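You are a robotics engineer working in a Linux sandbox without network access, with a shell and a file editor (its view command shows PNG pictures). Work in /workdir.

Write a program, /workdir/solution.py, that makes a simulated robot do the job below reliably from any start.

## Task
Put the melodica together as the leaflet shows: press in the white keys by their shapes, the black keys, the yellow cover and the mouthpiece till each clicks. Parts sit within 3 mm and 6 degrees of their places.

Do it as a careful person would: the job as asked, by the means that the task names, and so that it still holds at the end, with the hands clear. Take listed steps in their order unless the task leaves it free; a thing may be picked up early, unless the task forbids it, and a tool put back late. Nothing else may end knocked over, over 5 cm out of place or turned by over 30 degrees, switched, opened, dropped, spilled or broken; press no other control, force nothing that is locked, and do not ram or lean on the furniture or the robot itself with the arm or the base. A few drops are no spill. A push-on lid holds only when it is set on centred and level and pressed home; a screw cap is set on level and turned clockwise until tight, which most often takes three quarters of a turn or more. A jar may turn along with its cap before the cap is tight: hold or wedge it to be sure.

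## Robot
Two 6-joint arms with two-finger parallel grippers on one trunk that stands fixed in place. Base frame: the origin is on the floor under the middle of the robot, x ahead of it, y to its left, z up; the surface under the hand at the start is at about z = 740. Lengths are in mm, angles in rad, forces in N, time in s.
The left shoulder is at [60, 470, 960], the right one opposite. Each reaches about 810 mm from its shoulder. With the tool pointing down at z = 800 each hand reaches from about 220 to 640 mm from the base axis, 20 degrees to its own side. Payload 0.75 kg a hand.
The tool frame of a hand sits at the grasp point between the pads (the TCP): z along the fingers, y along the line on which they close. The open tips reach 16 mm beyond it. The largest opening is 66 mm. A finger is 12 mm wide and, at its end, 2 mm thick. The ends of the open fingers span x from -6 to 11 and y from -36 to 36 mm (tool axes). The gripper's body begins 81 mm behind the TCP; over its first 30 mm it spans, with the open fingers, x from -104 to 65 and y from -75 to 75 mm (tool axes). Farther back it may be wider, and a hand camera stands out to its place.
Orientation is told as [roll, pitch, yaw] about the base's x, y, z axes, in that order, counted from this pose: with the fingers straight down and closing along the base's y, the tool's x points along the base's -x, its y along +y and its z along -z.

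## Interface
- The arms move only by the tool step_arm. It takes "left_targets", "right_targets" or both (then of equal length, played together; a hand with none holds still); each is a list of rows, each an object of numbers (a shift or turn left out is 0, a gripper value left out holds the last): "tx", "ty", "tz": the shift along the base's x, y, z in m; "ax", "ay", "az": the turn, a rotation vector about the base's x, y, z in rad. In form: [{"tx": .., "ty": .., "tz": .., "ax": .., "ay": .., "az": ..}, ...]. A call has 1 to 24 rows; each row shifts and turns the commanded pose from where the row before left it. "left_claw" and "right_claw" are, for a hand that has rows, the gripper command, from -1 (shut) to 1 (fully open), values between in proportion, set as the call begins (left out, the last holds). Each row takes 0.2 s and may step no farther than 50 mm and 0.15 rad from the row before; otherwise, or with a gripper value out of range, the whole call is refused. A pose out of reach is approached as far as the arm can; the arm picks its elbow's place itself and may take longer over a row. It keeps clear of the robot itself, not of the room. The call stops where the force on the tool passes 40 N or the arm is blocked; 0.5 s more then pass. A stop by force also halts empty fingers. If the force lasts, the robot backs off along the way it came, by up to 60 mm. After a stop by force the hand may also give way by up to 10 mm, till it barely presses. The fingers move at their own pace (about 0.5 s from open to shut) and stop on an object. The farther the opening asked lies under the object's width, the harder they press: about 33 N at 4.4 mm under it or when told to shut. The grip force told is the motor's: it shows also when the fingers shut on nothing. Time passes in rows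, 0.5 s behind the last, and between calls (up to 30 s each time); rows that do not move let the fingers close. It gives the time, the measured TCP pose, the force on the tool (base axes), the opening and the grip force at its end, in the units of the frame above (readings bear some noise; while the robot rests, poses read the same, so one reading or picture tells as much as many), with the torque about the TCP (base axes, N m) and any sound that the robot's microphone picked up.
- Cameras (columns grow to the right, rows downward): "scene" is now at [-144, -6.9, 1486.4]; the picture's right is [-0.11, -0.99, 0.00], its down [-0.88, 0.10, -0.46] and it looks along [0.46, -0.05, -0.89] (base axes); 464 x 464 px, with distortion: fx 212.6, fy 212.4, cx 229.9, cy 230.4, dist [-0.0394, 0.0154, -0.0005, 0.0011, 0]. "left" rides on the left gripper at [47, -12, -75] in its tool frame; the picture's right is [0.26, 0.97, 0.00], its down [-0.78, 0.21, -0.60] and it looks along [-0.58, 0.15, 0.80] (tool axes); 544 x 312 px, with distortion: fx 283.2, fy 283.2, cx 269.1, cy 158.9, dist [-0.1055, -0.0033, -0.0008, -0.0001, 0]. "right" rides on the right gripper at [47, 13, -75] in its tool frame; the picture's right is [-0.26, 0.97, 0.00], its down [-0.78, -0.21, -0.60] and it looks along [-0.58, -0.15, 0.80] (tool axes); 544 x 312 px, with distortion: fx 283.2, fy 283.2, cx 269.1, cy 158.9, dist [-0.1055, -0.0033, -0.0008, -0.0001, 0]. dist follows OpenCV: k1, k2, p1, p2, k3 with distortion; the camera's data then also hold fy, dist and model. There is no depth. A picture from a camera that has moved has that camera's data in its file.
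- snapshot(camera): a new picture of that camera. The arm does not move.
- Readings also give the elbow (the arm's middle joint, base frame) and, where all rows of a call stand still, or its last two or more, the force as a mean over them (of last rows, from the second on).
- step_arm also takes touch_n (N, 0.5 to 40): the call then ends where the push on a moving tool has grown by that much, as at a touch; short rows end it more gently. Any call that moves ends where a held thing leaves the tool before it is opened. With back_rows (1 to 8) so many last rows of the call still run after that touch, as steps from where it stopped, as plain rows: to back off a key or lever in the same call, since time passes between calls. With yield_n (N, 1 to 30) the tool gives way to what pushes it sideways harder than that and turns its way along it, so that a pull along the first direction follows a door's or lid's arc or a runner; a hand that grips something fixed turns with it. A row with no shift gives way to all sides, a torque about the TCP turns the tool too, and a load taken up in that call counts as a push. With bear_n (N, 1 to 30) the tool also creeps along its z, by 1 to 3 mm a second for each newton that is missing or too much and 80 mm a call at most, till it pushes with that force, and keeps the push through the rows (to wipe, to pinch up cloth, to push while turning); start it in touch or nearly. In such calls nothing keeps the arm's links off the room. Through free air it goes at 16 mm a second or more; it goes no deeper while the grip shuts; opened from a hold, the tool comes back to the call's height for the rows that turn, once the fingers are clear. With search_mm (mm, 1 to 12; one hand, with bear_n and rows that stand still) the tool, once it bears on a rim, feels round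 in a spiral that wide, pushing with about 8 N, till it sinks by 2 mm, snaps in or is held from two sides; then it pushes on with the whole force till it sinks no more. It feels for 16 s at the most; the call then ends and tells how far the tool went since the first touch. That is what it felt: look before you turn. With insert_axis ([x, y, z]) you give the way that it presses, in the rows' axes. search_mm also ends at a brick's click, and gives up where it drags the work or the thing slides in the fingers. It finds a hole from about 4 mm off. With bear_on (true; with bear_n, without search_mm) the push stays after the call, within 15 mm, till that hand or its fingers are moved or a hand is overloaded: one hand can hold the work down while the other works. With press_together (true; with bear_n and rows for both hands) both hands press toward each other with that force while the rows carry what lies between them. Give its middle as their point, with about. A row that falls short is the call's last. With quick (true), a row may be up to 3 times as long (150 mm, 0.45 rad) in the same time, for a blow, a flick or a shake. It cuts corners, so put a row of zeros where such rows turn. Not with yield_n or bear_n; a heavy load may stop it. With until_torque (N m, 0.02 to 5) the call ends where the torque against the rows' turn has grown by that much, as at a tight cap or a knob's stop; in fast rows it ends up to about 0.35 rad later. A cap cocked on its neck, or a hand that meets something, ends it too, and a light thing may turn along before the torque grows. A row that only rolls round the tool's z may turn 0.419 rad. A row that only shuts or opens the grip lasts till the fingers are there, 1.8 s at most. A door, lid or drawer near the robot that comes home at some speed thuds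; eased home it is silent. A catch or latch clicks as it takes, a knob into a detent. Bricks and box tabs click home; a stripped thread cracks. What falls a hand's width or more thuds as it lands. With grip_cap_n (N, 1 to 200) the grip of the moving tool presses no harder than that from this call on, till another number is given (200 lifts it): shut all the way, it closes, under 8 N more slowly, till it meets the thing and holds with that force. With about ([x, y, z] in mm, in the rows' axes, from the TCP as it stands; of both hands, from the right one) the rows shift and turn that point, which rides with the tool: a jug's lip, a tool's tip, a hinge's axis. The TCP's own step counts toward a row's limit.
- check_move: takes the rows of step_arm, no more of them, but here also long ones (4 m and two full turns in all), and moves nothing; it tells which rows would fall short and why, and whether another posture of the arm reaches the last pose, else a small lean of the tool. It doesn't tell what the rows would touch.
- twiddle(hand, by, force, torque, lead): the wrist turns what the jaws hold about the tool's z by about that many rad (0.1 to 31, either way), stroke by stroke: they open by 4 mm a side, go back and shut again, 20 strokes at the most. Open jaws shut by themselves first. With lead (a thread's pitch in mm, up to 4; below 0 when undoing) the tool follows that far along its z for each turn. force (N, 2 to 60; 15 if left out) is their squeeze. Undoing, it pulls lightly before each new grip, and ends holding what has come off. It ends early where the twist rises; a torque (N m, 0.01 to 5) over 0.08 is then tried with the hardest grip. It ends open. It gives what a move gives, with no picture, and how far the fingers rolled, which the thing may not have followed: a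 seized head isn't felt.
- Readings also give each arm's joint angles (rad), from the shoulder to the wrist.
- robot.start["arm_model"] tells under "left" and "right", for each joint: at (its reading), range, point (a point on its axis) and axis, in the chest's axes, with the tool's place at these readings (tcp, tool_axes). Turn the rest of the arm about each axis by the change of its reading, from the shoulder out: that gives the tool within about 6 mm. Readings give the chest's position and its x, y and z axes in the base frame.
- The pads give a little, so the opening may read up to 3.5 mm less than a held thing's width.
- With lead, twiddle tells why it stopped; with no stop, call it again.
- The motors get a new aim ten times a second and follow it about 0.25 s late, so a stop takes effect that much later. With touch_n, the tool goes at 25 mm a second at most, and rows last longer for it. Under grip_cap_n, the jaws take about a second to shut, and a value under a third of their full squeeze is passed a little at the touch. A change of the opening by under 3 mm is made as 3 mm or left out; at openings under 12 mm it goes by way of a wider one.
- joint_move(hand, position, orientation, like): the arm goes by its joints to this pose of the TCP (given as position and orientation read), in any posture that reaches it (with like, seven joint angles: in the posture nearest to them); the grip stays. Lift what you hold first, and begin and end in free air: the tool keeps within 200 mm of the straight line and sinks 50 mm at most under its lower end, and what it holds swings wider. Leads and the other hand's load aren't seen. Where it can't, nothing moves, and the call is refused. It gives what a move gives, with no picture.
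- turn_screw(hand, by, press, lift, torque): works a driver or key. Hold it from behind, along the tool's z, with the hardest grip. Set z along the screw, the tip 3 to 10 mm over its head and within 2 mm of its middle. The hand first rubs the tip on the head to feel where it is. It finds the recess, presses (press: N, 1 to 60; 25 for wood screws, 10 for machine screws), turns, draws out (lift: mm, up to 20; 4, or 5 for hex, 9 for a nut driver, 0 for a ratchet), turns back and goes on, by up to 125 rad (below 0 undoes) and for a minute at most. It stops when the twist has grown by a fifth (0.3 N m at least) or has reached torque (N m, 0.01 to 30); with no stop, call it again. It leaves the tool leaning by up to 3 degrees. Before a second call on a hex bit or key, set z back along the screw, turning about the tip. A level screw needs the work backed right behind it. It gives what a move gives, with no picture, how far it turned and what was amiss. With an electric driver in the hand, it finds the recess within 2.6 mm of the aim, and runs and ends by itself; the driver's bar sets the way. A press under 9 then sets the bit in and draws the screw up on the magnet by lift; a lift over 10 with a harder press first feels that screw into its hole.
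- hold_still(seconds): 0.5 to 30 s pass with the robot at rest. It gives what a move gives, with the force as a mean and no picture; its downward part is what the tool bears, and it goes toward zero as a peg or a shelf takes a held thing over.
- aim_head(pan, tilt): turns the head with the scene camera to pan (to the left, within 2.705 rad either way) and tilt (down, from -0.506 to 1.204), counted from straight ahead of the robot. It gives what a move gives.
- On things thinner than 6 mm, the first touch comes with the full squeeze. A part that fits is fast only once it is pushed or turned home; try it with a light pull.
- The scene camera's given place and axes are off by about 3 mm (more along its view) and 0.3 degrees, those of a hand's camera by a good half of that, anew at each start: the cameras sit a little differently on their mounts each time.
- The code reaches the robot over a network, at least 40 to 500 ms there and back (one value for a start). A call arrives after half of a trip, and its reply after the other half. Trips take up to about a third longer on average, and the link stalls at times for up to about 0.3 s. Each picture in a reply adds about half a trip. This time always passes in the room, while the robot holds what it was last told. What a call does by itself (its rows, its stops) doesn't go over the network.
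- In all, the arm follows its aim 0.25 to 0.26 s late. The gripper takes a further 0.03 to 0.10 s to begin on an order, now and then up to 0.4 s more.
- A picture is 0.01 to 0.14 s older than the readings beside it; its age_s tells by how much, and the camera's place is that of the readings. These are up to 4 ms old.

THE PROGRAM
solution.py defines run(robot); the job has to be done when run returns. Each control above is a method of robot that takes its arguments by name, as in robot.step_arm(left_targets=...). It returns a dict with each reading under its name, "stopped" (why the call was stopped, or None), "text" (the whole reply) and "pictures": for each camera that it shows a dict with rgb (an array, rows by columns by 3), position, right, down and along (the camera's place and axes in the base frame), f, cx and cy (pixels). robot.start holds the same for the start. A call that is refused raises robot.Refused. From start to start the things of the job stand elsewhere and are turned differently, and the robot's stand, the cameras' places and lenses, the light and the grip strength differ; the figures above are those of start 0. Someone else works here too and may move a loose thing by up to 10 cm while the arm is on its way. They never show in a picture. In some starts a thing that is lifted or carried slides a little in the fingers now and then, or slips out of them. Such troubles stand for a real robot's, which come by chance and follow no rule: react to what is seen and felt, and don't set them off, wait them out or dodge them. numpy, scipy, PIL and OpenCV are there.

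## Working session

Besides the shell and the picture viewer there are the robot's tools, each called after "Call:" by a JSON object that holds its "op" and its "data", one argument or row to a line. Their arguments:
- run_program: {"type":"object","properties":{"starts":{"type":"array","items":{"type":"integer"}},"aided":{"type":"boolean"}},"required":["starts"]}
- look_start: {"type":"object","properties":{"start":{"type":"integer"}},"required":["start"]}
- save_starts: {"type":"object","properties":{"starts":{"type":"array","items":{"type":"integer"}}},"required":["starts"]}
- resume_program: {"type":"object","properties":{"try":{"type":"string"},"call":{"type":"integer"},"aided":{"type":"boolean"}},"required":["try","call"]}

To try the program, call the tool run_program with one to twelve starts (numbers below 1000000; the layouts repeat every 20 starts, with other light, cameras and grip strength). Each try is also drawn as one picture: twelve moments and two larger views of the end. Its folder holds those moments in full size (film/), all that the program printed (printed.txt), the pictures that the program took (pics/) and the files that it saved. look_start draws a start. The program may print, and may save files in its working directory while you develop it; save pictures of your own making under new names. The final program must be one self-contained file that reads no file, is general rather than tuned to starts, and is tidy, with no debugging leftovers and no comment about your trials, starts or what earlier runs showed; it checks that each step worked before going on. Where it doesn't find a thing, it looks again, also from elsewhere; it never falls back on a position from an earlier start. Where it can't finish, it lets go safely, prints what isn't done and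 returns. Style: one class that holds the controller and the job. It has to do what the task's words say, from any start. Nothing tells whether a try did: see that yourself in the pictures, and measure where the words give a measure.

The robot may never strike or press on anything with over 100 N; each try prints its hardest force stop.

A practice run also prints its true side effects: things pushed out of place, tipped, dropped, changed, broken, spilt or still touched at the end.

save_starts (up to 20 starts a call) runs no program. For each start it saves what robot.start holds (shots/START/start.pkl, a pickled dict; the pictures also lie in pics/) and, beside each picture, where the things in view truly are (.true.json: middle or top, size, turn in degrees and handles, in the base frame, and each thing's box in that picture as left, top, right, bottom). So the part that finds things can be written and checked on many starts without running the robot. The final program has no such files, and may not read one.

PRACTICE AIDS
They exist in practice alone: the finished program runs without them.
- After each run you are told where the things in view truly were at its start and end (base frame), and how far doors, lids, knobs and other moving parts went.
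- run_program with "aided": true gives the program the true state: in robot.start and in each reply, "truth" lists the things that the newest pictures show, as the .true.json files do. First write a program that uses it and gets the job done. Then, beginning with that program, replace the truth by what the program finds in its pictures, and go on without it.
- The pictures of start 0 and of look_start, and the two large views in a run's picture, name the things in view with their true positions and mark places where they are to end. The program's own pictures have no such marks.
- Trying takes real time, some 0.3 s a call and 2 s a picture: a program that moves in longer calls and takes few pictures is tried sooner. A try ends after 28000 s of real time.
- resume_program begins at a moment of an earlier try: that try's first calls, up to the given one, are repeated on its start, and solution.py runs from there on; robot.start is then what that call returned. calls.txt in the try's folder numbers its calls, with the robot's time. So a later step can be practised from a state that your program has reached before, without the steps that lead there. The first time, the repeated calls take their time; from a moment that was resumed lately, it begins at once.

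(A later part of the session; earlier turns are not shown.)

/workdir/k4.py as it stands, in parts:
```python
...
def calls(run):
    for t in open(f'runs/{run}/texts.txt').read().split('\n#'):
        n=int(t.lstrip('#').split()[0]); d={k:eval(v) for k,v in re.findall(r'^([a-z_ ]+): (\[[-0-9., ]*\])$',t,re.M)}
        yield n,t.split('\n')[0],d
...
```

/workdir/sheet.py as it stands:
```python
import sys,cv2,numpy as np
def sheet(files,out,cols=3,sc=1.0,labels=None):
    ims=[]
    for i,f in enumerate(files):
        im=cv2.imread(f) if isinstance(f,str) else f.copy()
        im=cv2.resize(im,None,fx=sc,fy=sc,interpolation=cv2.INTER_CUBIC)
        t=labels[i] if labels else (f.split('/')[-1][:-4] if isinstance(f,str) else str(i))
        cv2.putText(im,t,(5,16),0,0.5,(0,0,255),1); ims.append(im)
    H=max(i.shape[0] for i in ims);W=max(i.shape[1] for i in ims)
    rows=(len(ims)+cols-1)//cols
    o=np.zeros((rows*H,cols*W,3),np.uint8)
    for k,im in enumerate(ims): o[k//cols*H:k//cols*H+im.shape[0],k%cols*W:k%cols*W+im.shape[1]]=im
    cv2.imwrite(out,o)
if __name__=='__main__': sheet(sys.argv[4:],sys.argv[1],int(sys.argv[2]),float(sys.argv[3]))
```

Call:
{"op": "run_program", "data": {
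  "starts": [700,701,702,703,704,705,706,707,708,709,710,711]
}}

```text
start 700: the program ran to its end; ended at 2286 s after 1301 calls; force stops 0; side effects: none; picture: runs/057_start700/film.png
truly, at the start (base frame, mm): melodica body middle [430.0, -65.0, 758.0], turned -94.0 degrees; white melodica key middle [348.0, -378.0, 758.0], turned -90.0 degrees; white melodica key middle [348.0, -243.0, 758.0], turned -90.0 degrees; white melodica key middle [488.0, -333.0, 758.0], turned -90.0 degrees; white melodica key middle [373.0, -497.0, 750.0], turned 67.0 degrees; white melodica key middle [348.0, -288.0, 758.0], turned -90.0 degrees; white melodica key middle [488.0, -378.0, 758.0], turned -90.0 degrees; white melodica key middle [488.0, -243.0, 758.0], turned -90.0 degrees; white melodica key middle [348.0, -333.0, 758.0], turned -90.0 degrees; white melodica key middle [505.0, -489.0, 753.0], turned 12.0 degrees; white melodica key middle [488.0, -288.0, 758.0], turned -90.0 degrees; black melodica key middle [612.0, 443.0, 748.0], turned 76.0 degrees; black melodica key middle [567.0, 380.0, 762.0], turned -58.0 degrees; black melodica key middle [288.0, 209.0, 745.0], turned 2.0 degrees; black melodica key middle [531.0, 143.0, 745.0], turned 113.0 degrees; black melodica key middle [703.0, 405.0, 749.0], turned 40.0 degrees
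truly, at the end (base frame, mm): melodica body middle [490.0, -18.0, 758.0], turned -92.0 degrees; white melodica key middle [486.0, 79.0, 765.0], turned -92.0 degrees; white melodica key middle [483.0, -7.0, 766.0], turned -92.0 degrees; white melodica key middle [479.0, -114.0, 765.0], turned -92.0 degrees; white melodica key middle [484.0, 14.0, 766.0], turned -92.0 degrees; white melodica key middle [480.0, -93.0, 765.0], turned -92.0 degrees; white melodica key middle [482.0, -28.0, 766.0], turned -92.0 degrees; white melodica key middle [485.0, 36.0, 765.0], turned -92.0 degrees; white melodica key middle [481.0, -71.0, 766.0], turned -92.0 degrees; white melodica key middle [485.0, 57.0, 765.0], turned -92.0 degrees; white melodica key middle [482.0, -50.0, 766.0], turned -92.0 degrees; black melodica key middle [506.0, -19.0, 770.0], turned -92.0 degrees; black melodica key middle [508.0, 67.0, 770.0], turned -92.0 degrees; black melodica key middle [506.0, 3.0, 770.0], turned -92.0 degrees; black melodica key middle [505.0, -40.0, 770.0], turned -92.0 degrees; black melodica key middle [503.0, -104.0, 770.0], turned -92.0 degrees
All parts are in place.

start 701: the program ran to its end; ended at 1562 s after 1211 calls; force stops 0; side effects: none; picture: runs/057_start701/film.png
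truly, at the start (base frame, mm): melodica body middle [453.0, -18.0, 758.0], turned -90.0 degrees; white melodica key middle [329.0, -365.0, 758.0], turned -91.0 degrees; white melodica key middle [417.0, -183.0, 750.0], turned -90.0 degrees; white melodica key middle [470.0, -321.0, 758.0], turned -91.0 degrees; white melodica key middle [335.0, -430.0, 758.0], turned -95.0 degrees; white melodica key middle [330.0, -275.0, 758.0], turned -91.0 degrees; white melodica key middle [469.0, -366.0, 758.0], turned -91.0 degrees; white melodica key middle [471.0, -231.0, 758.0], turned -91.0 degrees; white melodica key middle [330.0, -320.0, 758.0], turned -91.0 degrees; white melodica key middle [620.0, -394.0, 750.0], turned 146.0 degrees; white melodica key middle [470.0, -276.0, 758.0], turned -91.0 degrees; black melodica key middle [428.0, 423.0, 763.0], turned -95.0 degrees; black melodica key middle [424.0, 378.0, 763.0], turned -95.0 degrees; black melodica key middle [420.0, 334.0, 763.0], turned -95.0 degrees; black melodica key middle [435.0, 196.0, 745.0], turned 5.0 degrees; black melodica key middle [557.0, 439.0, 749.0], turned 84.0 degrees
truly, at the end (base frame, mm): melodica body middle [440.0, -20.0, 758.0], turned -89.0 degrees; white melodica key middle [433.0, -73.0, 765.0], turned -89.0 degrees; white melodica key middle [432.0, -9.0, 766.0], turned -89.0 degrees; white melodica key middle [433.0, -116.0, 765.0], turned -89.0 degrees; white melodica key middle [431.0, 77.0, 765.0], turned -89.0 degrees; white melodica key middle [433.0, -95.0, 766.0], turned -89.0 degrees; white melodica key middle [432.0, -30.0, 766.0], turned -89.0 degrees; white melodica key middle [431.0, 34.0, 766.0], turned -89.0 degrees; white melodica key middle [432.0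, 13.0, 766.0], turned -89.0 degrees; white melodica key middle [431.0, 56.0, 765.0], turned -89.0 degrees; white melodica key middle [432.0, -52.0, 765.0], turned -89.0 degrees; black melodica key middle [456.0, -105.0, 770.0], turned -89.0 degrees; black melodica key middle [454.0, 45.0, 770.0], turned -89.0 degrees; black melodica key middle [454.0, 67.0, 770.0], turned -89.0 degrees; black melodica key middle [455.0, 2.0, 770.0], turned -89.0 degrees; black melodica key middle [456.0, -41.0, 770.0], turned -89.0 degrees
All parts are in place.

start 702: the program ran to its end; ended at 1960 s after 1195 calls; force stops 0; side effects: none; picture: runs/057_start702/film.png
truly, at the start (base frame, mm): melodica body middle [503.0, -18.0, 758.0], turned -90.0 degrees; white melodica key middle [398.0, -378.0, 758.0], turned -90.0 degrees; white melodica key middle [398.0, -243.0, 758.0], turned -90.0 degrees; white melodica key middle [538.0, -333.0, 758.0], turned -90.0 degrees; white melodica key middle [394.0, -439.0, 758.0], turned -74.0 degrees; white melodica key middle [398.0, -288.0, 758.0], turned -90.0 degrees; white melodica key middle [538.0, -378.0, 758.0], turned -90.0 degrees; white melodica key middle [519.0, -200.0, 750.0], turned 92.0 degrees; white melodica key middle [398.0, -333.0, 758.0], turned -90.0 degrees; white melodica key middle [615.0, -485.0, 750.0], turned 81.0 degrees; white melodica key middle [538.0, -288.0, 758.0], turned -90.0 degrees; black melodica key middle [595.0, 381.0, 748.0], turned 147.0 degrees; black melodica key middle [390.0, 335.0, 745.0], turned -175.0 degrees; black melodica key middle [582.0, 265.0, 763.0], turned -123.0 degrees; black melodica key middle [525.0, 242.0, 750.0], turned -48.0 degrees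; black melodica key middle [461.0, 416.0, 745.0], turned -58.0 degrees
truly, at the end (base frame, mm): melodica body middle [488.0, -17.0, 758.0], turned -90.0 degrees; white melodica key middle [481.0, 80.0, 765.0], turned -90.0 degrees; white melodica key middle [480.0, -6.0, 766.0], turned -90.0 degrees; white melodica key middle [480.0, -114.0, 766.0], turned -90.0 degrees; white melodica key middle [480.0, -71.0, 765.0], turned -90.0 degrees; white melodica key middle [481.0, 58.0, 766.0], turned -90.0 degrees; white melodica key middle [480.0, -28.0, 766.0], turned -90.0 degrees; white melodica key middle [481.0, 37.0, 766.0], turned -90.0 degrees; white melodica key middle [481.0, 15.0, 766.0], turned -90.0 degrees; white melodica key middle [480.0, -92.0, 766.0], turned -90.0 degrees; white melodica key middle [480.0, -49.0, 766.0], turned -90.0 degrees; black melodica key middle [504.0, -17.0, 770.0], turned -90.0 degrees; black melodica key middle [504.0, 69.0, 770.0], turned -90.0 degrees; black melodica key middle [503.0, -104.0, 771.0], turned -90.0 degrees; black melodica key middle [503.0, -82.0, 770.0], turned -90.0 degrees; hinge cover middle [553.0, -490.0, 748.0], turned -6.0 degrees
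Stopped: there is no way for the right hand. Not in place: 1 x cover, 1 x mouthpiece.

start 703: the program ran to its end; ended at 1746 s after 1124 calls; force stops 0; side effects: none; picture: runs/057_start703/film.png
truly, at the start (base frame, mm): melodica body middle [453.0, -18.0, 758.0], turned -90.0 degrees; white melodica key middle [319.0, -360.0, 758.0], turned -92.0 degrees; white melodica key middle [324.0, -225.0, 758.0], turned -92.0 degrees; white melodica key middle [460.0, -320.0, 758.0], turned -92.0 degrees; white melodica key middle [318.0, -405.0, 758.0], turned -92.0 degrees; white melodica key middle [322.0, -270.0, 758.0], turned -92.0 degrees; white melodica key middle [459.0, -365.0, 758.0], turned -92.0 degrees; white melodica key middle [464.0, -230.0, 758.0], turned -92.0 degrees; white melodica key middle [321.0, -315.0, 758.0], turned -92.0 degrees; white melodica key middle [403.0, -495.0, 750.0], turned 95.0 degrees; white melodica key middle [462.0, -275.0, 758.0], turned -92.0 degrees; black melodica key middle [443.0, 423.0, 750.0], turned -175.0 degrees; black melodica key middle [398.0, 357.0, 763.0], turned -92.0 degrees; black melodica key middle [396.0, 312.0, 763.0], turned -92.0 degrees; black melodica key middle [437.0, 190.0, 745.0], turned 65.0 degrees; black melodica key middle [527.0, 420.0, 750.0], turned 87.0 degrees
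truly, at the end (base frame, mm): melodica body middle [455.0, -14.0, 758.0], turned -90.0 degrees; white melodica key middle [448.0, -68.0, 766.0], turned -90.0 degrees; white melodica key middle [447.0, -25.0, 766.0], turned -90.0 degrees; white melodica key middle [448.0, -111.0, 765.0], turned -90.0 degrees; white melodica key middle [447.0, 83.0, 765.0], turned -90.0 degrees; white melodica key middle [447.0, 61.0, 766.0], turned -90.0 degrees; white melodica key middle [448.0, -89.0, 766.0], turned -90.0 degrees; white melodica key middle [447.0, 40.0, 766.0], turned -90.0 degrees; white melodica key middle [447.0, 18.0, 765.0], turned -90.0 degrees; white melodica key middle [447.0, -3.0, 766.0], turned -90.0 degrees; white melodica key middle [448.0, -46.0, 766.0], turned -90.0 degrees; black melodica key middle [470.0, -14.0, 770.0], turned -90.0 degrees; black melodica key middle [470.0, 50.0, 770.0], turned -90.0 degrees; black melodica key middle [471.0, -100.0, 771.0], turned -90.0 degrees; black melodica key middle [471.0, 7.0, 770.0], turned -90.0 degrees; black melodica key middle [471.0, -35.0, 770.0], turned -90.0 degrees
All parts are in place.

start 704: the program ran to its end; ended at 1664 s after 1081 calls; force stops 0; side effects: none; picture: runs/057_start704/film.png
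truly, at the start (base frame, mm): melodica body middle [404.0, -94.0, 758.0], turned 81.0 degrees; white melodica key middle [295.0, -464.0, 758.0], turned -91.0 degrees; white melodica key middle [297.0, -329.0, 758.0], turned -91.0 degrees; white melodica key middle [435.0, -421.0, 758.0], turned -91.0 degrees; white melodica key middle [294.0, -509.0, 758.0], turned -91.0 degrees; white melodica key middle [296.0, -374.0, 758.0], turned -91.0 degrees; white melodica key middle [435.0, -466.0, 758.0], turned -91.0 degrees; white melodica key middle [437.0, -331.0, 758.0], turned -91.0 degrees; white melodica key middle [296.0, -419.0, 758.0], turned -91.0 degrees; white melodica key middle [464.0, -528.0, 758.0], turned 99.0 degrees; white melodica key middle [436.0, -376.0, 758.0], turned -91.0 degrees; black melodica key middle [307.0, 283.0, 745.0], turned 33.0 degrees; black melodica key middle [417.0, 281.0, 763.0], turned -98.0 degrees; black melodica key middle [369.0, 237.0, 747.0], turned -180.0 degrees; black melodica key middle [435.0, 108.0, 745.0], turned 69.0 degrees; black melodica key middle [448.0, 341.0, 750.0], turned 179.0 degrees
truly, at the end (base frame, mm): melodica body middle [405.0, -87.0, 758.0], turned 80.0 degrees; white melodica key middle [422.0, -35.0, 766.0], turned 80.0 degrees; white melodica key middle [414.0, -78.0, 766.0], turned 80.0 degrees; white melodica key middle [429.0, 7.0, 765.0], turned 80.0 degrees; white melodica key middle [407.0, -120.0, 765.0], turned 80.0 degrees; white melodica key middle [425.0, -14.0, 766.0], turned 80.0 degrees; white melodica key middle [410.0, -99.0, 766.0], turned 80.0 degrees; white melodica key middle [403.0, -141.0, 766.0], turned 80.0 degrees; white melodica key middle [395.0, -184.0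, 766.0], turned 80.0 degrees; white melodica key middle [399.0, -162.0, 766.0], turned 80.0 degrees; white melodica key middle [418.0, -57.0, 766.0], turned 80.0 degrees; black melodica key middle [386.0, -106.0, 770.0], turned 80.0 degrees; black melodica key middle [401.0, -21.0, 770.0], turned 80.0 degrees; black melodica key middle [390.0, -84.0, 770.0], turned 80.0 degrees; black melodica key middle [375.0, -169.0, 770.0], turned 80.0 degrees; black melodica key middle [404.0, 0.0, 770.0], turned 80.0 degrees
All parts are in place.

start 705: the program ran to its end; ended at 2631 s after 1858 calls; force stops 1, the hardest at 40 N; side effects: none; picture: runs/057_start705/film.png
truly, at the start (base frame, mm): melodica body middle [422.0, 69.0, 758.0], turned 96.0 degrees; white melodica key middle [352.0, -384.0, 758.0], turned -85.0 degrees; white melodica key middle [340.0, -249.0, 758.0], turned -85.0 degrees; white melodica key middle [487.0, -326.0, 758.0], turned -85.0 degrees; white melodica key middle [356.0, -429.0, 758.0], turned -85.0 degrees; white melodica key middle [243.0, -312.0, 750.0], turned 0.0 degrees; white melodica key middle [491.0, -371.0, 758.0], turned -85.0 degrees; white melodica key middle [479.0, -237.0, 758.0], turned -85.0 degrees; white melodica key middle [348.0, -339.0, 758.0], turned -85.0 degrees; white melodica key middle [335.0, -527.0, 750.0], turned 75.0 degrees; white melodica key middle [483.0, -282.0, 758.0], turned -85.0 degrees; black melodica key middle [446.0, 420.0, 745.0], turned -162.0 degrees; black melodica key middle [285.0, 335.0, 745.0], turned -40.0 degrees; black melodica key middle [562.0, 302.0, 763.0], turned -63.0 degrees; black melodica key middle [611.0, 280.0, 750.0], turned 32.0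 degrees; black melodica key middle [574.0, 433.0, 750.0], turned 147.0 degrees
truly, at the end (base frame, mm): melodica body middle [389.0, -72.0, 758.0], turned 94.0 degrees; white melodica key middle [397.0, -81.0, 766.0], turned 92.0 degrees; white melodica key middle [387.0, -37.0, 782.0], turned 130.0 degrees; white melodica key middle [487.0, -326.0, 758.0], turned -85.0 degrees; white melodica key middle [429.0, -64.0, 777.0], turned 24.0 degrees; white melodica key middle [505.0, -98.0, 748.0], turned 0.0 degrees; white melodica key middle [557.0, -483.0, 748.0], turned -81.0 degrees; white melodica key middle [480.0, -250.0, 758.0], turned -67.0 degrees; white melodica key middle [440.0, -158.0, 774.0], turned -77.0 degrees; white melodica key middle [399.0, -499.0, 749.0], turned 1.0 degrees; white melodica key middle [483.0, -283.0, 758.0], turned -80.0 degrees; black melodica key middle [446.0, 420.0, 745.0], turned -162.0 degrees; black melodica key middle [285.0, 335.0, 745.0], turned -40.0 degrees; black melodica key middle [562.0, 302.0, 763.0], turned -63.0 degrees; black melodica key middle [611.0, 280.0, 750.0], turned 32.0 degrees; black melodica key middle [574.0, 433.0, 750.0], turned 147.0 degrees
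Stopped: no white key is within reach. Not in place: 9 x white key, 7 x black key, 1 x cover, 1 x mouthpiece.

start 706: the program ran to its end; ended at 1672 s after 1286 calls; force stops 0; side effects: none; picture: runs/057_start706/film.png
truly, at the start (base frame, mm): melodica body middle [460.0, -31.0, 758.0], turned 89.0 degrees; white melodica key middle [360.0, -415.0, 758.0], turned -89.0 degrees; white melodica key middle [289.0, -234.0, 750.0], turned 128.0 degrees; white melodica key middle [499.0, -367.0, 758.0], turned -89.0 degrees; white melodica key middle [317.0, -524.0, 750.0], turned -94.0 degrees; white melodica key middle [358.0, -325.0, 758.0], turned -89.0 degrees; white melodica key middle [500.0, -412.0, 758.0], turned -89.0 degrees; white melodica key middle [473.0, -210.0, 750.0], turned -71.0 degrees; white melodica key middle [359.0, -370.0, 758.0], turned -89.0 degrees; white melodica key middle [636.0, -477.0, 750.0], turned -53.0 degrees; white melodica key middle [498.0, -322.0, 758.0], turned -89.0 degrees; black melodica key middle [422.0, 341.0, 746.0], turned 86.0 degrees; black melodica key middle [436.0, 262.0, 763.0], turned -96.0 degrees; black melodica key middle [431.0, 218.0, 763.0], turned -96.0 degrees; black melodica key middle [382.0, 171.0, 749.0], turned 174.0 degrees; black melodica key middle [637.0, 388.0, 745.0], turned 55.0 degrees
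truly, at the end (base frame, mm): melodica body middle [447.0, -41.0, 758.0], turned 88.0 degrees; white melodica key middle [453.0, -73.0, 766.0], turned 88.0 degrees; white melodica key middle [454.0, -30.0, 766.0], turned 88.0 degrees; white melodica key middle [452.0, -95.0, 766.0], turned 88.0 degrees; white melodica key middle [456.0, 13.0, 765.0], turned 88.0 degrees; white melodica key middle [452.0, -116.0, 766.0], turned 88.0 degrees; white melodica key middle [454.0, -52.0, 765.0], turned 88.0 degrees; white melodica key middle [455.0, -9.0, 766.0], turned 88.0 degrees; white melodica key middle [451.0, -138.0, 765.0], turned 88.0 degrees; white melodica key middle [456.0, 34.0, 766.0], turned 88.0 degrees; white melodica key middle [457.0, 56.0, 766.0], turned 88.0 degrees; black melodica key middle [432.0, -19.0, 770.0], turned 88.0 degrees; black melodica key middle [434.0, 46.0, 770.0], turned 88.0 degrees; black melodica key middle [429.0, -126.0, 770.0], turned 88.0 degrees; black melodica key middle [432.0, -40.0, 770.0], turned 88.0 degrees; black melodica key middle [431.0, -62.0, 770.0], turned 88.0 degrees
All parts are in place.

start 707: the program ran to its end; ended at 1565 s after 1164 calls; force stops 1, the hardest at 40 N; side effects: none; picture: runs/057_start707/film.png
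truly, at the start (base frame, mm): melodica body middle [503.0, -32.0, 758.0], turned -92.0 degrees; white melodica key middle [422.0, -462.0, 758.0], turned -94.0 degrees; white melodica key middle [429.0, -313.0, 758.0], turned 91.0 degrees; white melodica key middle [565.0, -428.0, 758.0], turned -94.0 degrees; white melodica key middle [419.0, -507.0, 758.0], turned -94.0 degrees; white melodica key middle [428.0, -373.0, 758.0], turned -94.0 degrees; white melodica key middle [561.0, -472.0, 758.0], turned -94.0 degrees; white melodica key middle [571.0, -338.0, 758.0], turned -94.0 degrees; white melodica key middle [425.0, -418.0, 758.0], turned -94.0 degrees; white melodica key middle [469.0, -587.0, 750.0], turned 70.0 degrees; white melodica key middle [568.0, -383.0, 758.0], turned -94.0 degrees; black melodica key middle [389.0, 338.0, 745.0], turned 83.0 degrees; black melodica key middle [505.0, 254.0, 748.0], turned 179.0 degrees; black melodica key middle [562.0, 209.0, 763.0], turned -91.0 degrees; black melodica key middle [561.0, 164.0, 763.0], turned -91.0 degrees; black melodica key middle [545.0, 407.0, 745.0], turned -75.0 degrees
truly, at the end (base frame, mm): melodica body middle [492.0, -25.0, 758.0], turned -91.0 degrees; white melodica key middle [484.0, 8.0, 766.0], turned -91.0 degrees; white melodica key middle [484.0, -14.0, 766.0], turned -91.0 degrees; white melodica key middle [482.0, -121.0, 766.0], turned -91.0 degrees; white melodica key middle [486.0, 72.0, 766.0], turned -91.0 degrees; white melodica key middle [486.0, 51.0, 765.0], turned -91.0 degrees; white melodica key middle [482.0, -100.0, 766.0], turned -91.0 degrees; white melodica key middle [485.0, 29.0, 766.0], turned -91.0 degrees; white melodica key middle [482.0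, -78.0, 765.0], turned -91.0 degrees; white melodica key middle [484.0, -35.0, 766.0], turned -91.0 degrees; white melodica key middle [483.0, -57.0, 766.0], turned -91.0 degrees; black melodica key middle [507.0, -25.0, 770.0], turned -91.0 degrees; black melodica key middle [508.0, -4.0, 770.0], turned -91.0 degrees; black melodica key middle [508.0, 39.0, 770.0], turned -91.0 degrees; black melodica key middle [509.0, 61.0, 770.0], turned -91.0 degrees; black melodica key middle [505.0, -89.0, 770.0], turned -91.0 degrees
All parts are in place.

start 708: the program ran to its end; ended at 1732 s after 1065 calls; force stops 0; side effects: none; picture: runs/057_start708/film.png
truly, at the start (base frame, mm): melodica body middle [453.0, -18.0, 758.0], turned -90.0 degrees; white melodica key middle [311.0, -391.0, 758.0], turned -84.0 degrees; white melodica key middle [297.0, -257.0, 758.0], turned -84.0 degrees; white melodica key middle [472.0, -327.0, 759.0], turned 101.0 degrees; white melodica key middle [399.0, -547.0, 750.0], turned 92.0 degrees; white melodica key middle [302.0, -302.0, 758.0], turned -84.0 degrees; white melodica key middle [451.0, -377.0, 758.0], turned -84.0 degrees; white melodica key middle [437.0, -243.0, 758.0], turned -84.0 degrees; white melodica key middle [288.0, -357.0, 758.0], turned -85.0 degrees; white melodica key middle [592.0, -461.0, 750.0], turned -157.0 degrees; white melodica key middle [441.0, -288.0, 758.0], turned -84.0 degrees; black melodica key middle [396.0, 466.0, 745.0], turned 126.0 degrees; black melodica key middle [364.0, 355.0, 745.0], turned -36.0 degrees; black melodica key middle [435.0, 295.0, 763.0], turned -90.0 degrees; black melodica key middle [460.0, 219.0, 747.0], turned -90.0 degrees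; black melodica key middle [646.0, 447.0, 745.0], turned -128.0 degrees
truly, at the end (base frame, mm): melodica body middle [439.0, -23.0, 758.0], turned -89.0 degrees; white melodica key middle [429.0, 74.0, 765.0], turned -89.0 degrees; white melodica key middle [430.0, 52.0, 766.0], turned -89.0 degrees; white melodica key middle [432.0, -55.0, 766.0], turned -89.0 degrees; white melodica key middle [430.0, 9.0, 765.0], turned -89.0 degrees; white melodica key middle [433.0, -98.0, 765.0], turned -89.0 degrees; white melodica key middle [431.0, -34.0, 766.0], turned -89.0 degrees; white melodica key middle [430.0, 31.0, 766.0], turned -89.0 degrees; white melodica key middle [432.0, -77.0, 766.0], turned -89.0 degrees; white melodica key middle [431.0, -12.0, 766.0], turned -89.0 degrees; white melodica key middle [433.0, -120.0, 765.0], turned -89.0 degrees; black melodica key middle [454.0, -1.0, 770.0], turned -89.0 degrees; black melodica key middle [455.0, -23.0, 770.0], turned -89.0 degrees; black melodica key middle [453.0, 42.0, 770.0], turned -89.0 degrees; black melodica key middle [454.0, -44.0, 770.0], turned -89.0 degrees; black melodica key middle [455.0, -87.0, 770.0], turned -89.0 degrees
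All parts are in place.

start 709: the program ran to its end; ended at 1535 s after 1127 calls; force stops 0; side effects: none; picture: runs/057_start709/film.png
truly, at the start (base frame, mm): melodica body middle [453.0, -18.0, 758.0], turned -90.0 degrees; white melodica key middle [348.0, -378.0, 758.0], turned -90.0 degrees; white melodica key middle [253.0, -262.0, 750.0], turned -172.0 degrees; white melodica key middle [488.0, -333.0, 758.0], turned -90.0 degrees; white melodica key middle [372.0, -522.0, 750.0], turned 164.0 degrees; white melodica key middle [348.0, -288.0, 758.0], turned -90.0 degrees; white melodica key middle [488.0, -378.0, 758.0], turned -90.0 degrees; white melodica key middle [488.0, -243.0, 758.0], turned -90.0 degrees; white melodica key middle [348.0, -333.0, 758.0], turned -90.0 degrees; white melodica key middle [512.0, -459.0, 754.0], turned 59.0 degrees; white melodica key middle [488.0, -288.0, 758.0], turned -90.0 degrees; black melodica key middle [399.0, 420.0, 745.0], turned 142.0 degrees; black melodica key middle [457.0, 320.0, 762.0], turned 117.0 degrees; black melodica key middle [468.0, 261.0, 750.0], turned 8.0 degrees; black melodica key middle [475.0, 177.0, 745.0], turned 143.0 degrees; black melodica key middle [588.0, 437.0, 745.0], turned 108.0 degrees
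truly, at the end (base frame, mm): melodica body middle [437.0, -21.0, 758.0], turned -90.0 degrees; white melodica key middle [430.0, 75.0, 765.0], turned -90.0 degrees; white melodica key middle [428.0, -97.0, 765.0], turned -90.0 degrees; white melodica key middle [428.0, -118.0, 766.0], turned -90.0 degrees; white melodica key middle [429.0, 11.0, 766.0], turned -90.0 degrees; white melodica key middle [429.0, 54.0, 765.0], turned -90.0 degrees; white melodica key middle [429.0, -11.0, 766.0], turned -90.0 degrees; white melodica key middle [429.0, 32.0, 765.0], turned -90.0 degrees; white melodica key middle [429.0, -75.0, 765.0], turned -90.0 degrees; white melodica key middle [429.0, -32.0, 766.0], turned -90.0 degrees; white melodica key middle [429.0, -54.0, 766.0], turned -90.0 degrees; black melodica key middle [452.0, -21.0, 770.0], turned -90.0 degrees; black melodica key middle [453.0, 65.0, 770.0], turned -90.0 degrees; black melodica key middle [452.0, -43.0, 770.0], turned -90.0 degrees; black melodica key middle [452.0, 43.0, 770.0], turned -90.0 degrees; black melodica key middle [452.0, 0.0, 770.0], turned -90.0 degrees
All parts are in place.

start 710: the program ran to its end; ended at 1708 s after 1163 calls; force stops 0; side effects: none; picture: runs/057_start710/film.png
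truly, at the start (base frame, mm): melodica body middle [486.0, -42.0, 758.0], turned -105.0 degrees; white melodica key middle [337.0, -384.0, 758.0], turned -88.0 degrees; white melodica key middle [333.0, -249.0, 758.0], turned -88.0 degrees; white melodica key middle [476.0, -334.0, 758.0], turned -88.0 degrees; white melodica key middle [305.0, -544.0, 750.0], turned 111.0 degrees; white melodica key middle [335.0, -294.0, 758.0], turned -88.0 degrees; white melodica key middle [513.0, -403.0, 757.0], turned 91.0 degrees; white melodica key middle [497.0, -227.0, 758.0], turned -82.0 degrees; white melodica key middle [336.0, -339.0, 758.0], turned -88.0 degrees; white melodica key middle [550.0, -503.0, 750.0], turned -81.0 degrees; white melodica key middle [511.0, -291.0, 757.0], turned 84.0 degrees; black melodica key middle [437.0, 502.0, 745.0], turned 8.0 degrees; black melodica key middle [366.0, 299.0, 750.0], turned 9.0 degrees; black melodica key middle [387.0, 215.0, 761.0], turned 112.0 degrees; black melodica key middle [417.0, 185.0, 763.0], turned -83.0 degrees; black melodica key middle [593.0, 493.0, 745.0], turned -135.0 degrees
truly, at the end (base frame, mm): melodica body middle [474.0, -44.0, 758.0], turned -106.0 degrees; white melodica key middle [452.0, -93.0, 765.0], turned -106.0 degrees; white melodica key middle [470.0, -31.0, 766.0], turned -106.0 degrees; white melodica key middle [439.0, -134.0, 765.0], turned -106.0 degrees; white melodica key middle [476.0, -10.0, 766.0], turned -106.0 degrees; white melodica key middle [488.0, 31.0, 766.0], turned -106.0 degrees; white melodica key middle [446.0, -114.0, 765.0], turned -106.0 degrees; white melodica key middle [458.0, -72.0, 766.0], turned -106.0 degrees; white melodica key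 middle [494.0, 51.0, 765.0], turned -106.0 degrees; white melodica key middle [464.0, -52.0, 766.0], turned -106.0 degrees; white melodica key middle [482.0, 10.0, 765.0], turned -106.0 degrees; black melodica key middle [495.0, -27.0, 770.0], turned -106.0 degrees; black melodica key middle [465.0, -130.0, 770.0], turned -106.0 degrees; black melodica key middle [513.0, 35.0, 770.0], turned -106.0 degrees; black melodica key middle [507.0, 14.0, 770.0], turned -106.0 degrees; black melodica key middle [489.0, -48.0, 770.0], turned -106.0 degrees
All parts are in place.

start 711: the program ran to its end; ended at 1935 s after 1216 calls; force stops 0; side effects: none; picture: runs/057_start711/film.png
truly, at the start (base frame, mm): melodica body middle [414.0, -108.0, 758.0], turned 90.0 degrees; white melodica key middle [348.0, -478.0, 758.0], turned -90.0 degrees; white melodica key middle [240.0, -331.0, 750.0], turned -174.0 degrees; white melodica key middle [537.0, -427.0, 756.0], turned -93.0 degrees; white melodica key middle [388.0, -620.0, 750.0], turned 130.0 degrees; white melodica key middle [348.0, -388.0, 758.0], turned -90.0 degrees; white melodica key middle [488.0, -478.0, 758.0], turned -90.0 degrees; white melodica key middle [422.0, -290.0, 750.0], turned -91.0 degrees; white melodica key middle [348.0, -433.0, 758.0], turned -90.0 degrees; white melodica key middle [488.0, -523.0, 758.0], turned -90.0 degrees; white melodica key middle [488.0, -388.0, 758.0], turned -90.0 degrees; black melodica key middle [387.0, 328.0, 748.0], turned 178.0 degrees; black melodica key middle [314.0, 242.0, 745.0], turned 98.0 degrees; black melodica key middle [433.0, 204.0, 763.0], turned -92.0 degrees; black melodica key middle [407.0, 147.0,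 761.0], turned 104.0 degrees; black melodica key middle [525.0, 364.0, 745.0], turned -51.0 degrees
truly, at the end (base frame, mm): melodica body middle [422.0, -115.0, 758.0], turned 89.0 degrees; white melodica key middle [430.0, -61.0, 766.0], turned 89.0 degrees; white melodica key middle [431.0, -40.0, 766.0], turned 89.0 degrees; white melodica key middle [430.0, -83.0, 766.0], turned 89.0 degrees; white melodica key middle [427.0, -212.0, 765.0], turned 89.0 degrees; white melodica key middle [429.0, -104.0, 766.0], turned 89.0 degrees; white melodica key middle [429.0, -126.0, 766.0], turned 89.0 degrees; white melodica key middle [432.0, -18.0, 766.0], turned 89.0 degrees; white melodica key middle [428.0, -147.0, 766.0], turned 89.0 degrees; white melodica key middle [427.0, -190.0, 766.0], turned 89.0 degrees; white melodica key middle [428.0, -169.0, 766.0], turned 89.0 degrees; black melodica key middle [407.0, -93.0, 770.0], turned 89.0 degrees; black melodica key middle [404.0, -179.0, 770.0], turned 89.0 degrees; black melodica key middle [408.0, -50.0, 770.0], turned 89.0 degrees; black melodica key middle [404.0, -200.0, 770.0], turned 89.0 degrees; black melodica key middle [406.0, -136.0, 770.0], turned 89.0 degrees
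All parts are in place.
```

View /workdir/runs/057_start705/film.png

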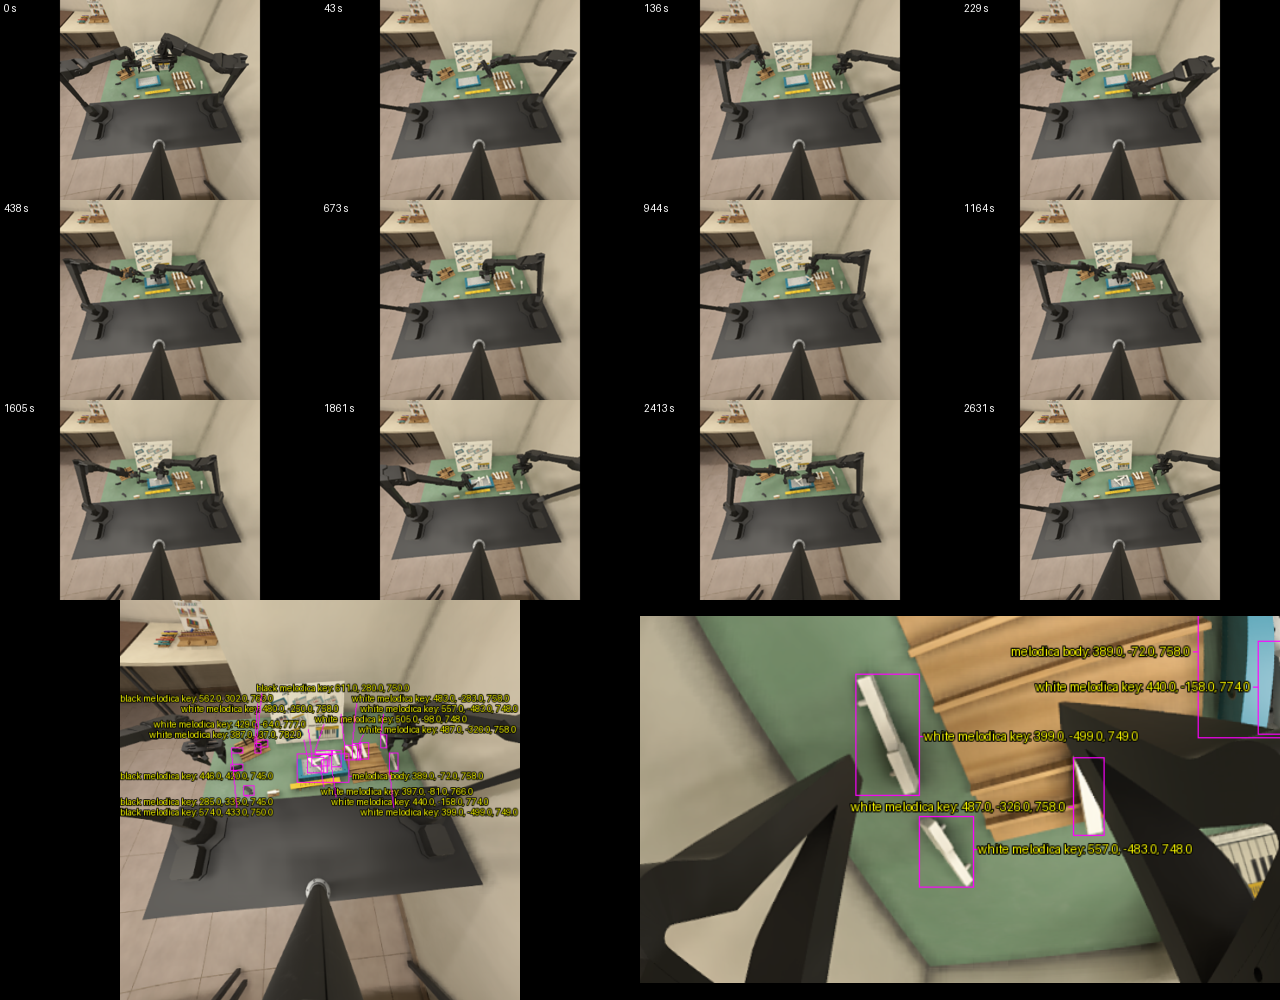

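```bash
cd /workdir; ls runs/057_start705 runs/057_start705/film; ls runs/057_start705/pics | wc -l; ls runs/057_start705/pics | head; sed -n 1,6p runs/057_start705/calls.txt | cut -c1-300; cat runs/057_start705/pics/010_*.json | head -50 | tr -d '\n ' | cut -c1-900
```

```text
runs/057_start705:
calls.txt
film
film.png
pics
printed.txt
solution.py

runs/057_start705/film:
00_0s.png
01_43s.png
02_136s.png
03_229s.png
04_438s.png
05_673s.png
06_944s.png
07_1164s.png
08_1605s.png
09_1861s.png
10_2413s.png
11_2631s.png
1412
000_left.json
000_left.png
000_right.json
000_right.png
000_scene.json
000_scene.png
001_scene.json
001_scene.png
004_scene.json
004_scene.png
1 0.1 s snapshot
2 2.2 s step_arm
3 4.6 s step_arm
4 4.7 s snapshot
5 5.9 s step_arm
6 10.3 s step_arm
{"position":[263.5,165.8,1020.8],"right":[-0.4018,-0.9122,0.0801],"down":[-0.8499,0.3388,-0.4037],"along":[0.3412,-0.2303,-0.9114],"f":283.2,"cx":269.1,"cy":158.9,"fy":283.2,"dist":[-0.1055,-0.0033,-0.0008,-0.0001,0],"model":"radial","age_s":0.108}
```

```bash
cd /workdir && awk '$2>215 && $2<440' runs/057_start705/calls.txt | awk '{printf "%s:%s%s ", $1, int($2), ($4=="snapshot"?"S":"")}'; echo; python - <<'E'
import sys,glob,os
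from sheet import sheet
run='runs/057_start705'
snaps=[(int(l.split()[0]),float(l.split()[1])) for l in open(run+'/calls.txt') if 'snapshot' in l]
pics=sorted([f for f in glob.glob(run+'/pics/*.png') if not os.path.basename(f).startswith('000_')],key=lambda f:int(os.path.basename(f).split('_')[0]))
S=[(n,t,p) for (n,t),p in zip(snaps,pics) if 215<t<400]
sheet([p for n,t,p in S][:42],'v/a.png',6,0.55,['%d %s'%(n,p.split('_')[-1][0]) for n,t,p in S][:42])
E
```

```text
124:229 125:233 126:233S 127:234 128:236 129:236S 130:237 131:238 132:240 133:241 134:241S 135:247 136:251 137:252S 138:252S 139:253 140:253S 141:254S 142:256 143:257 144:258 145:259 146:259S 147:259S 148:261 149:262 150:263 151:264 152:265 153:265S 154:265S 155:267 156:268 157:269 158:269S 159:270S 160:272 161:273 162:273S 163:273S 164:276 165:279 166:279S 167:279S 168:282 169:283 170:283S 171:283S 172:284 173:285 174:286 175:287 176:288 177:288S 178:289S 179:291 180:294 181:296 182:296S 183:296S 184:299 185:300 186:300S 187:301S 188:303 189:304 190:305 191:306 192:306S 193:306S 194:308 195:309 196:310 197:310S 198:311S 199:313 200:316 201:318 202:318S 203:318S 204:322 205:323 206:323S 207:323S 208:324 209:325 210:325S 211:325S 212:328 213:331 214:333 215:333S 216:334S 217:336 218:337 219:337S 220:338 221:348 222:352 223:352S 224:353 225:358 226:358S 227:359 228:361 229:361S 230:362 231:363 232:364 233:365 234:366 235:368 236:370 237:370S 238:372 239:375 240:375S 241:376 242:379 243:379S 244:380 245:381 246:381S 247:382 248:383 249:384 250:386 251:387 252:389 253:389S 254:394 255:398 256:399 257:401 258:401S 259:402S 260:403 261:403S 262:403S 263:405 264:406 265:407 266:407S 267:407S 268:408 269:408S 270:409S 271:411 272:414 273:414S 274:414S 275:415 276:416 277:417 278:418 279:419 280:419S 281:420S 282:422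 283:425 284:427 285:427S 286:427S 287:429 288:430 289:430S 290:430S 291:433 292:435 293:437 294:437S 295:438S 296:439 
```

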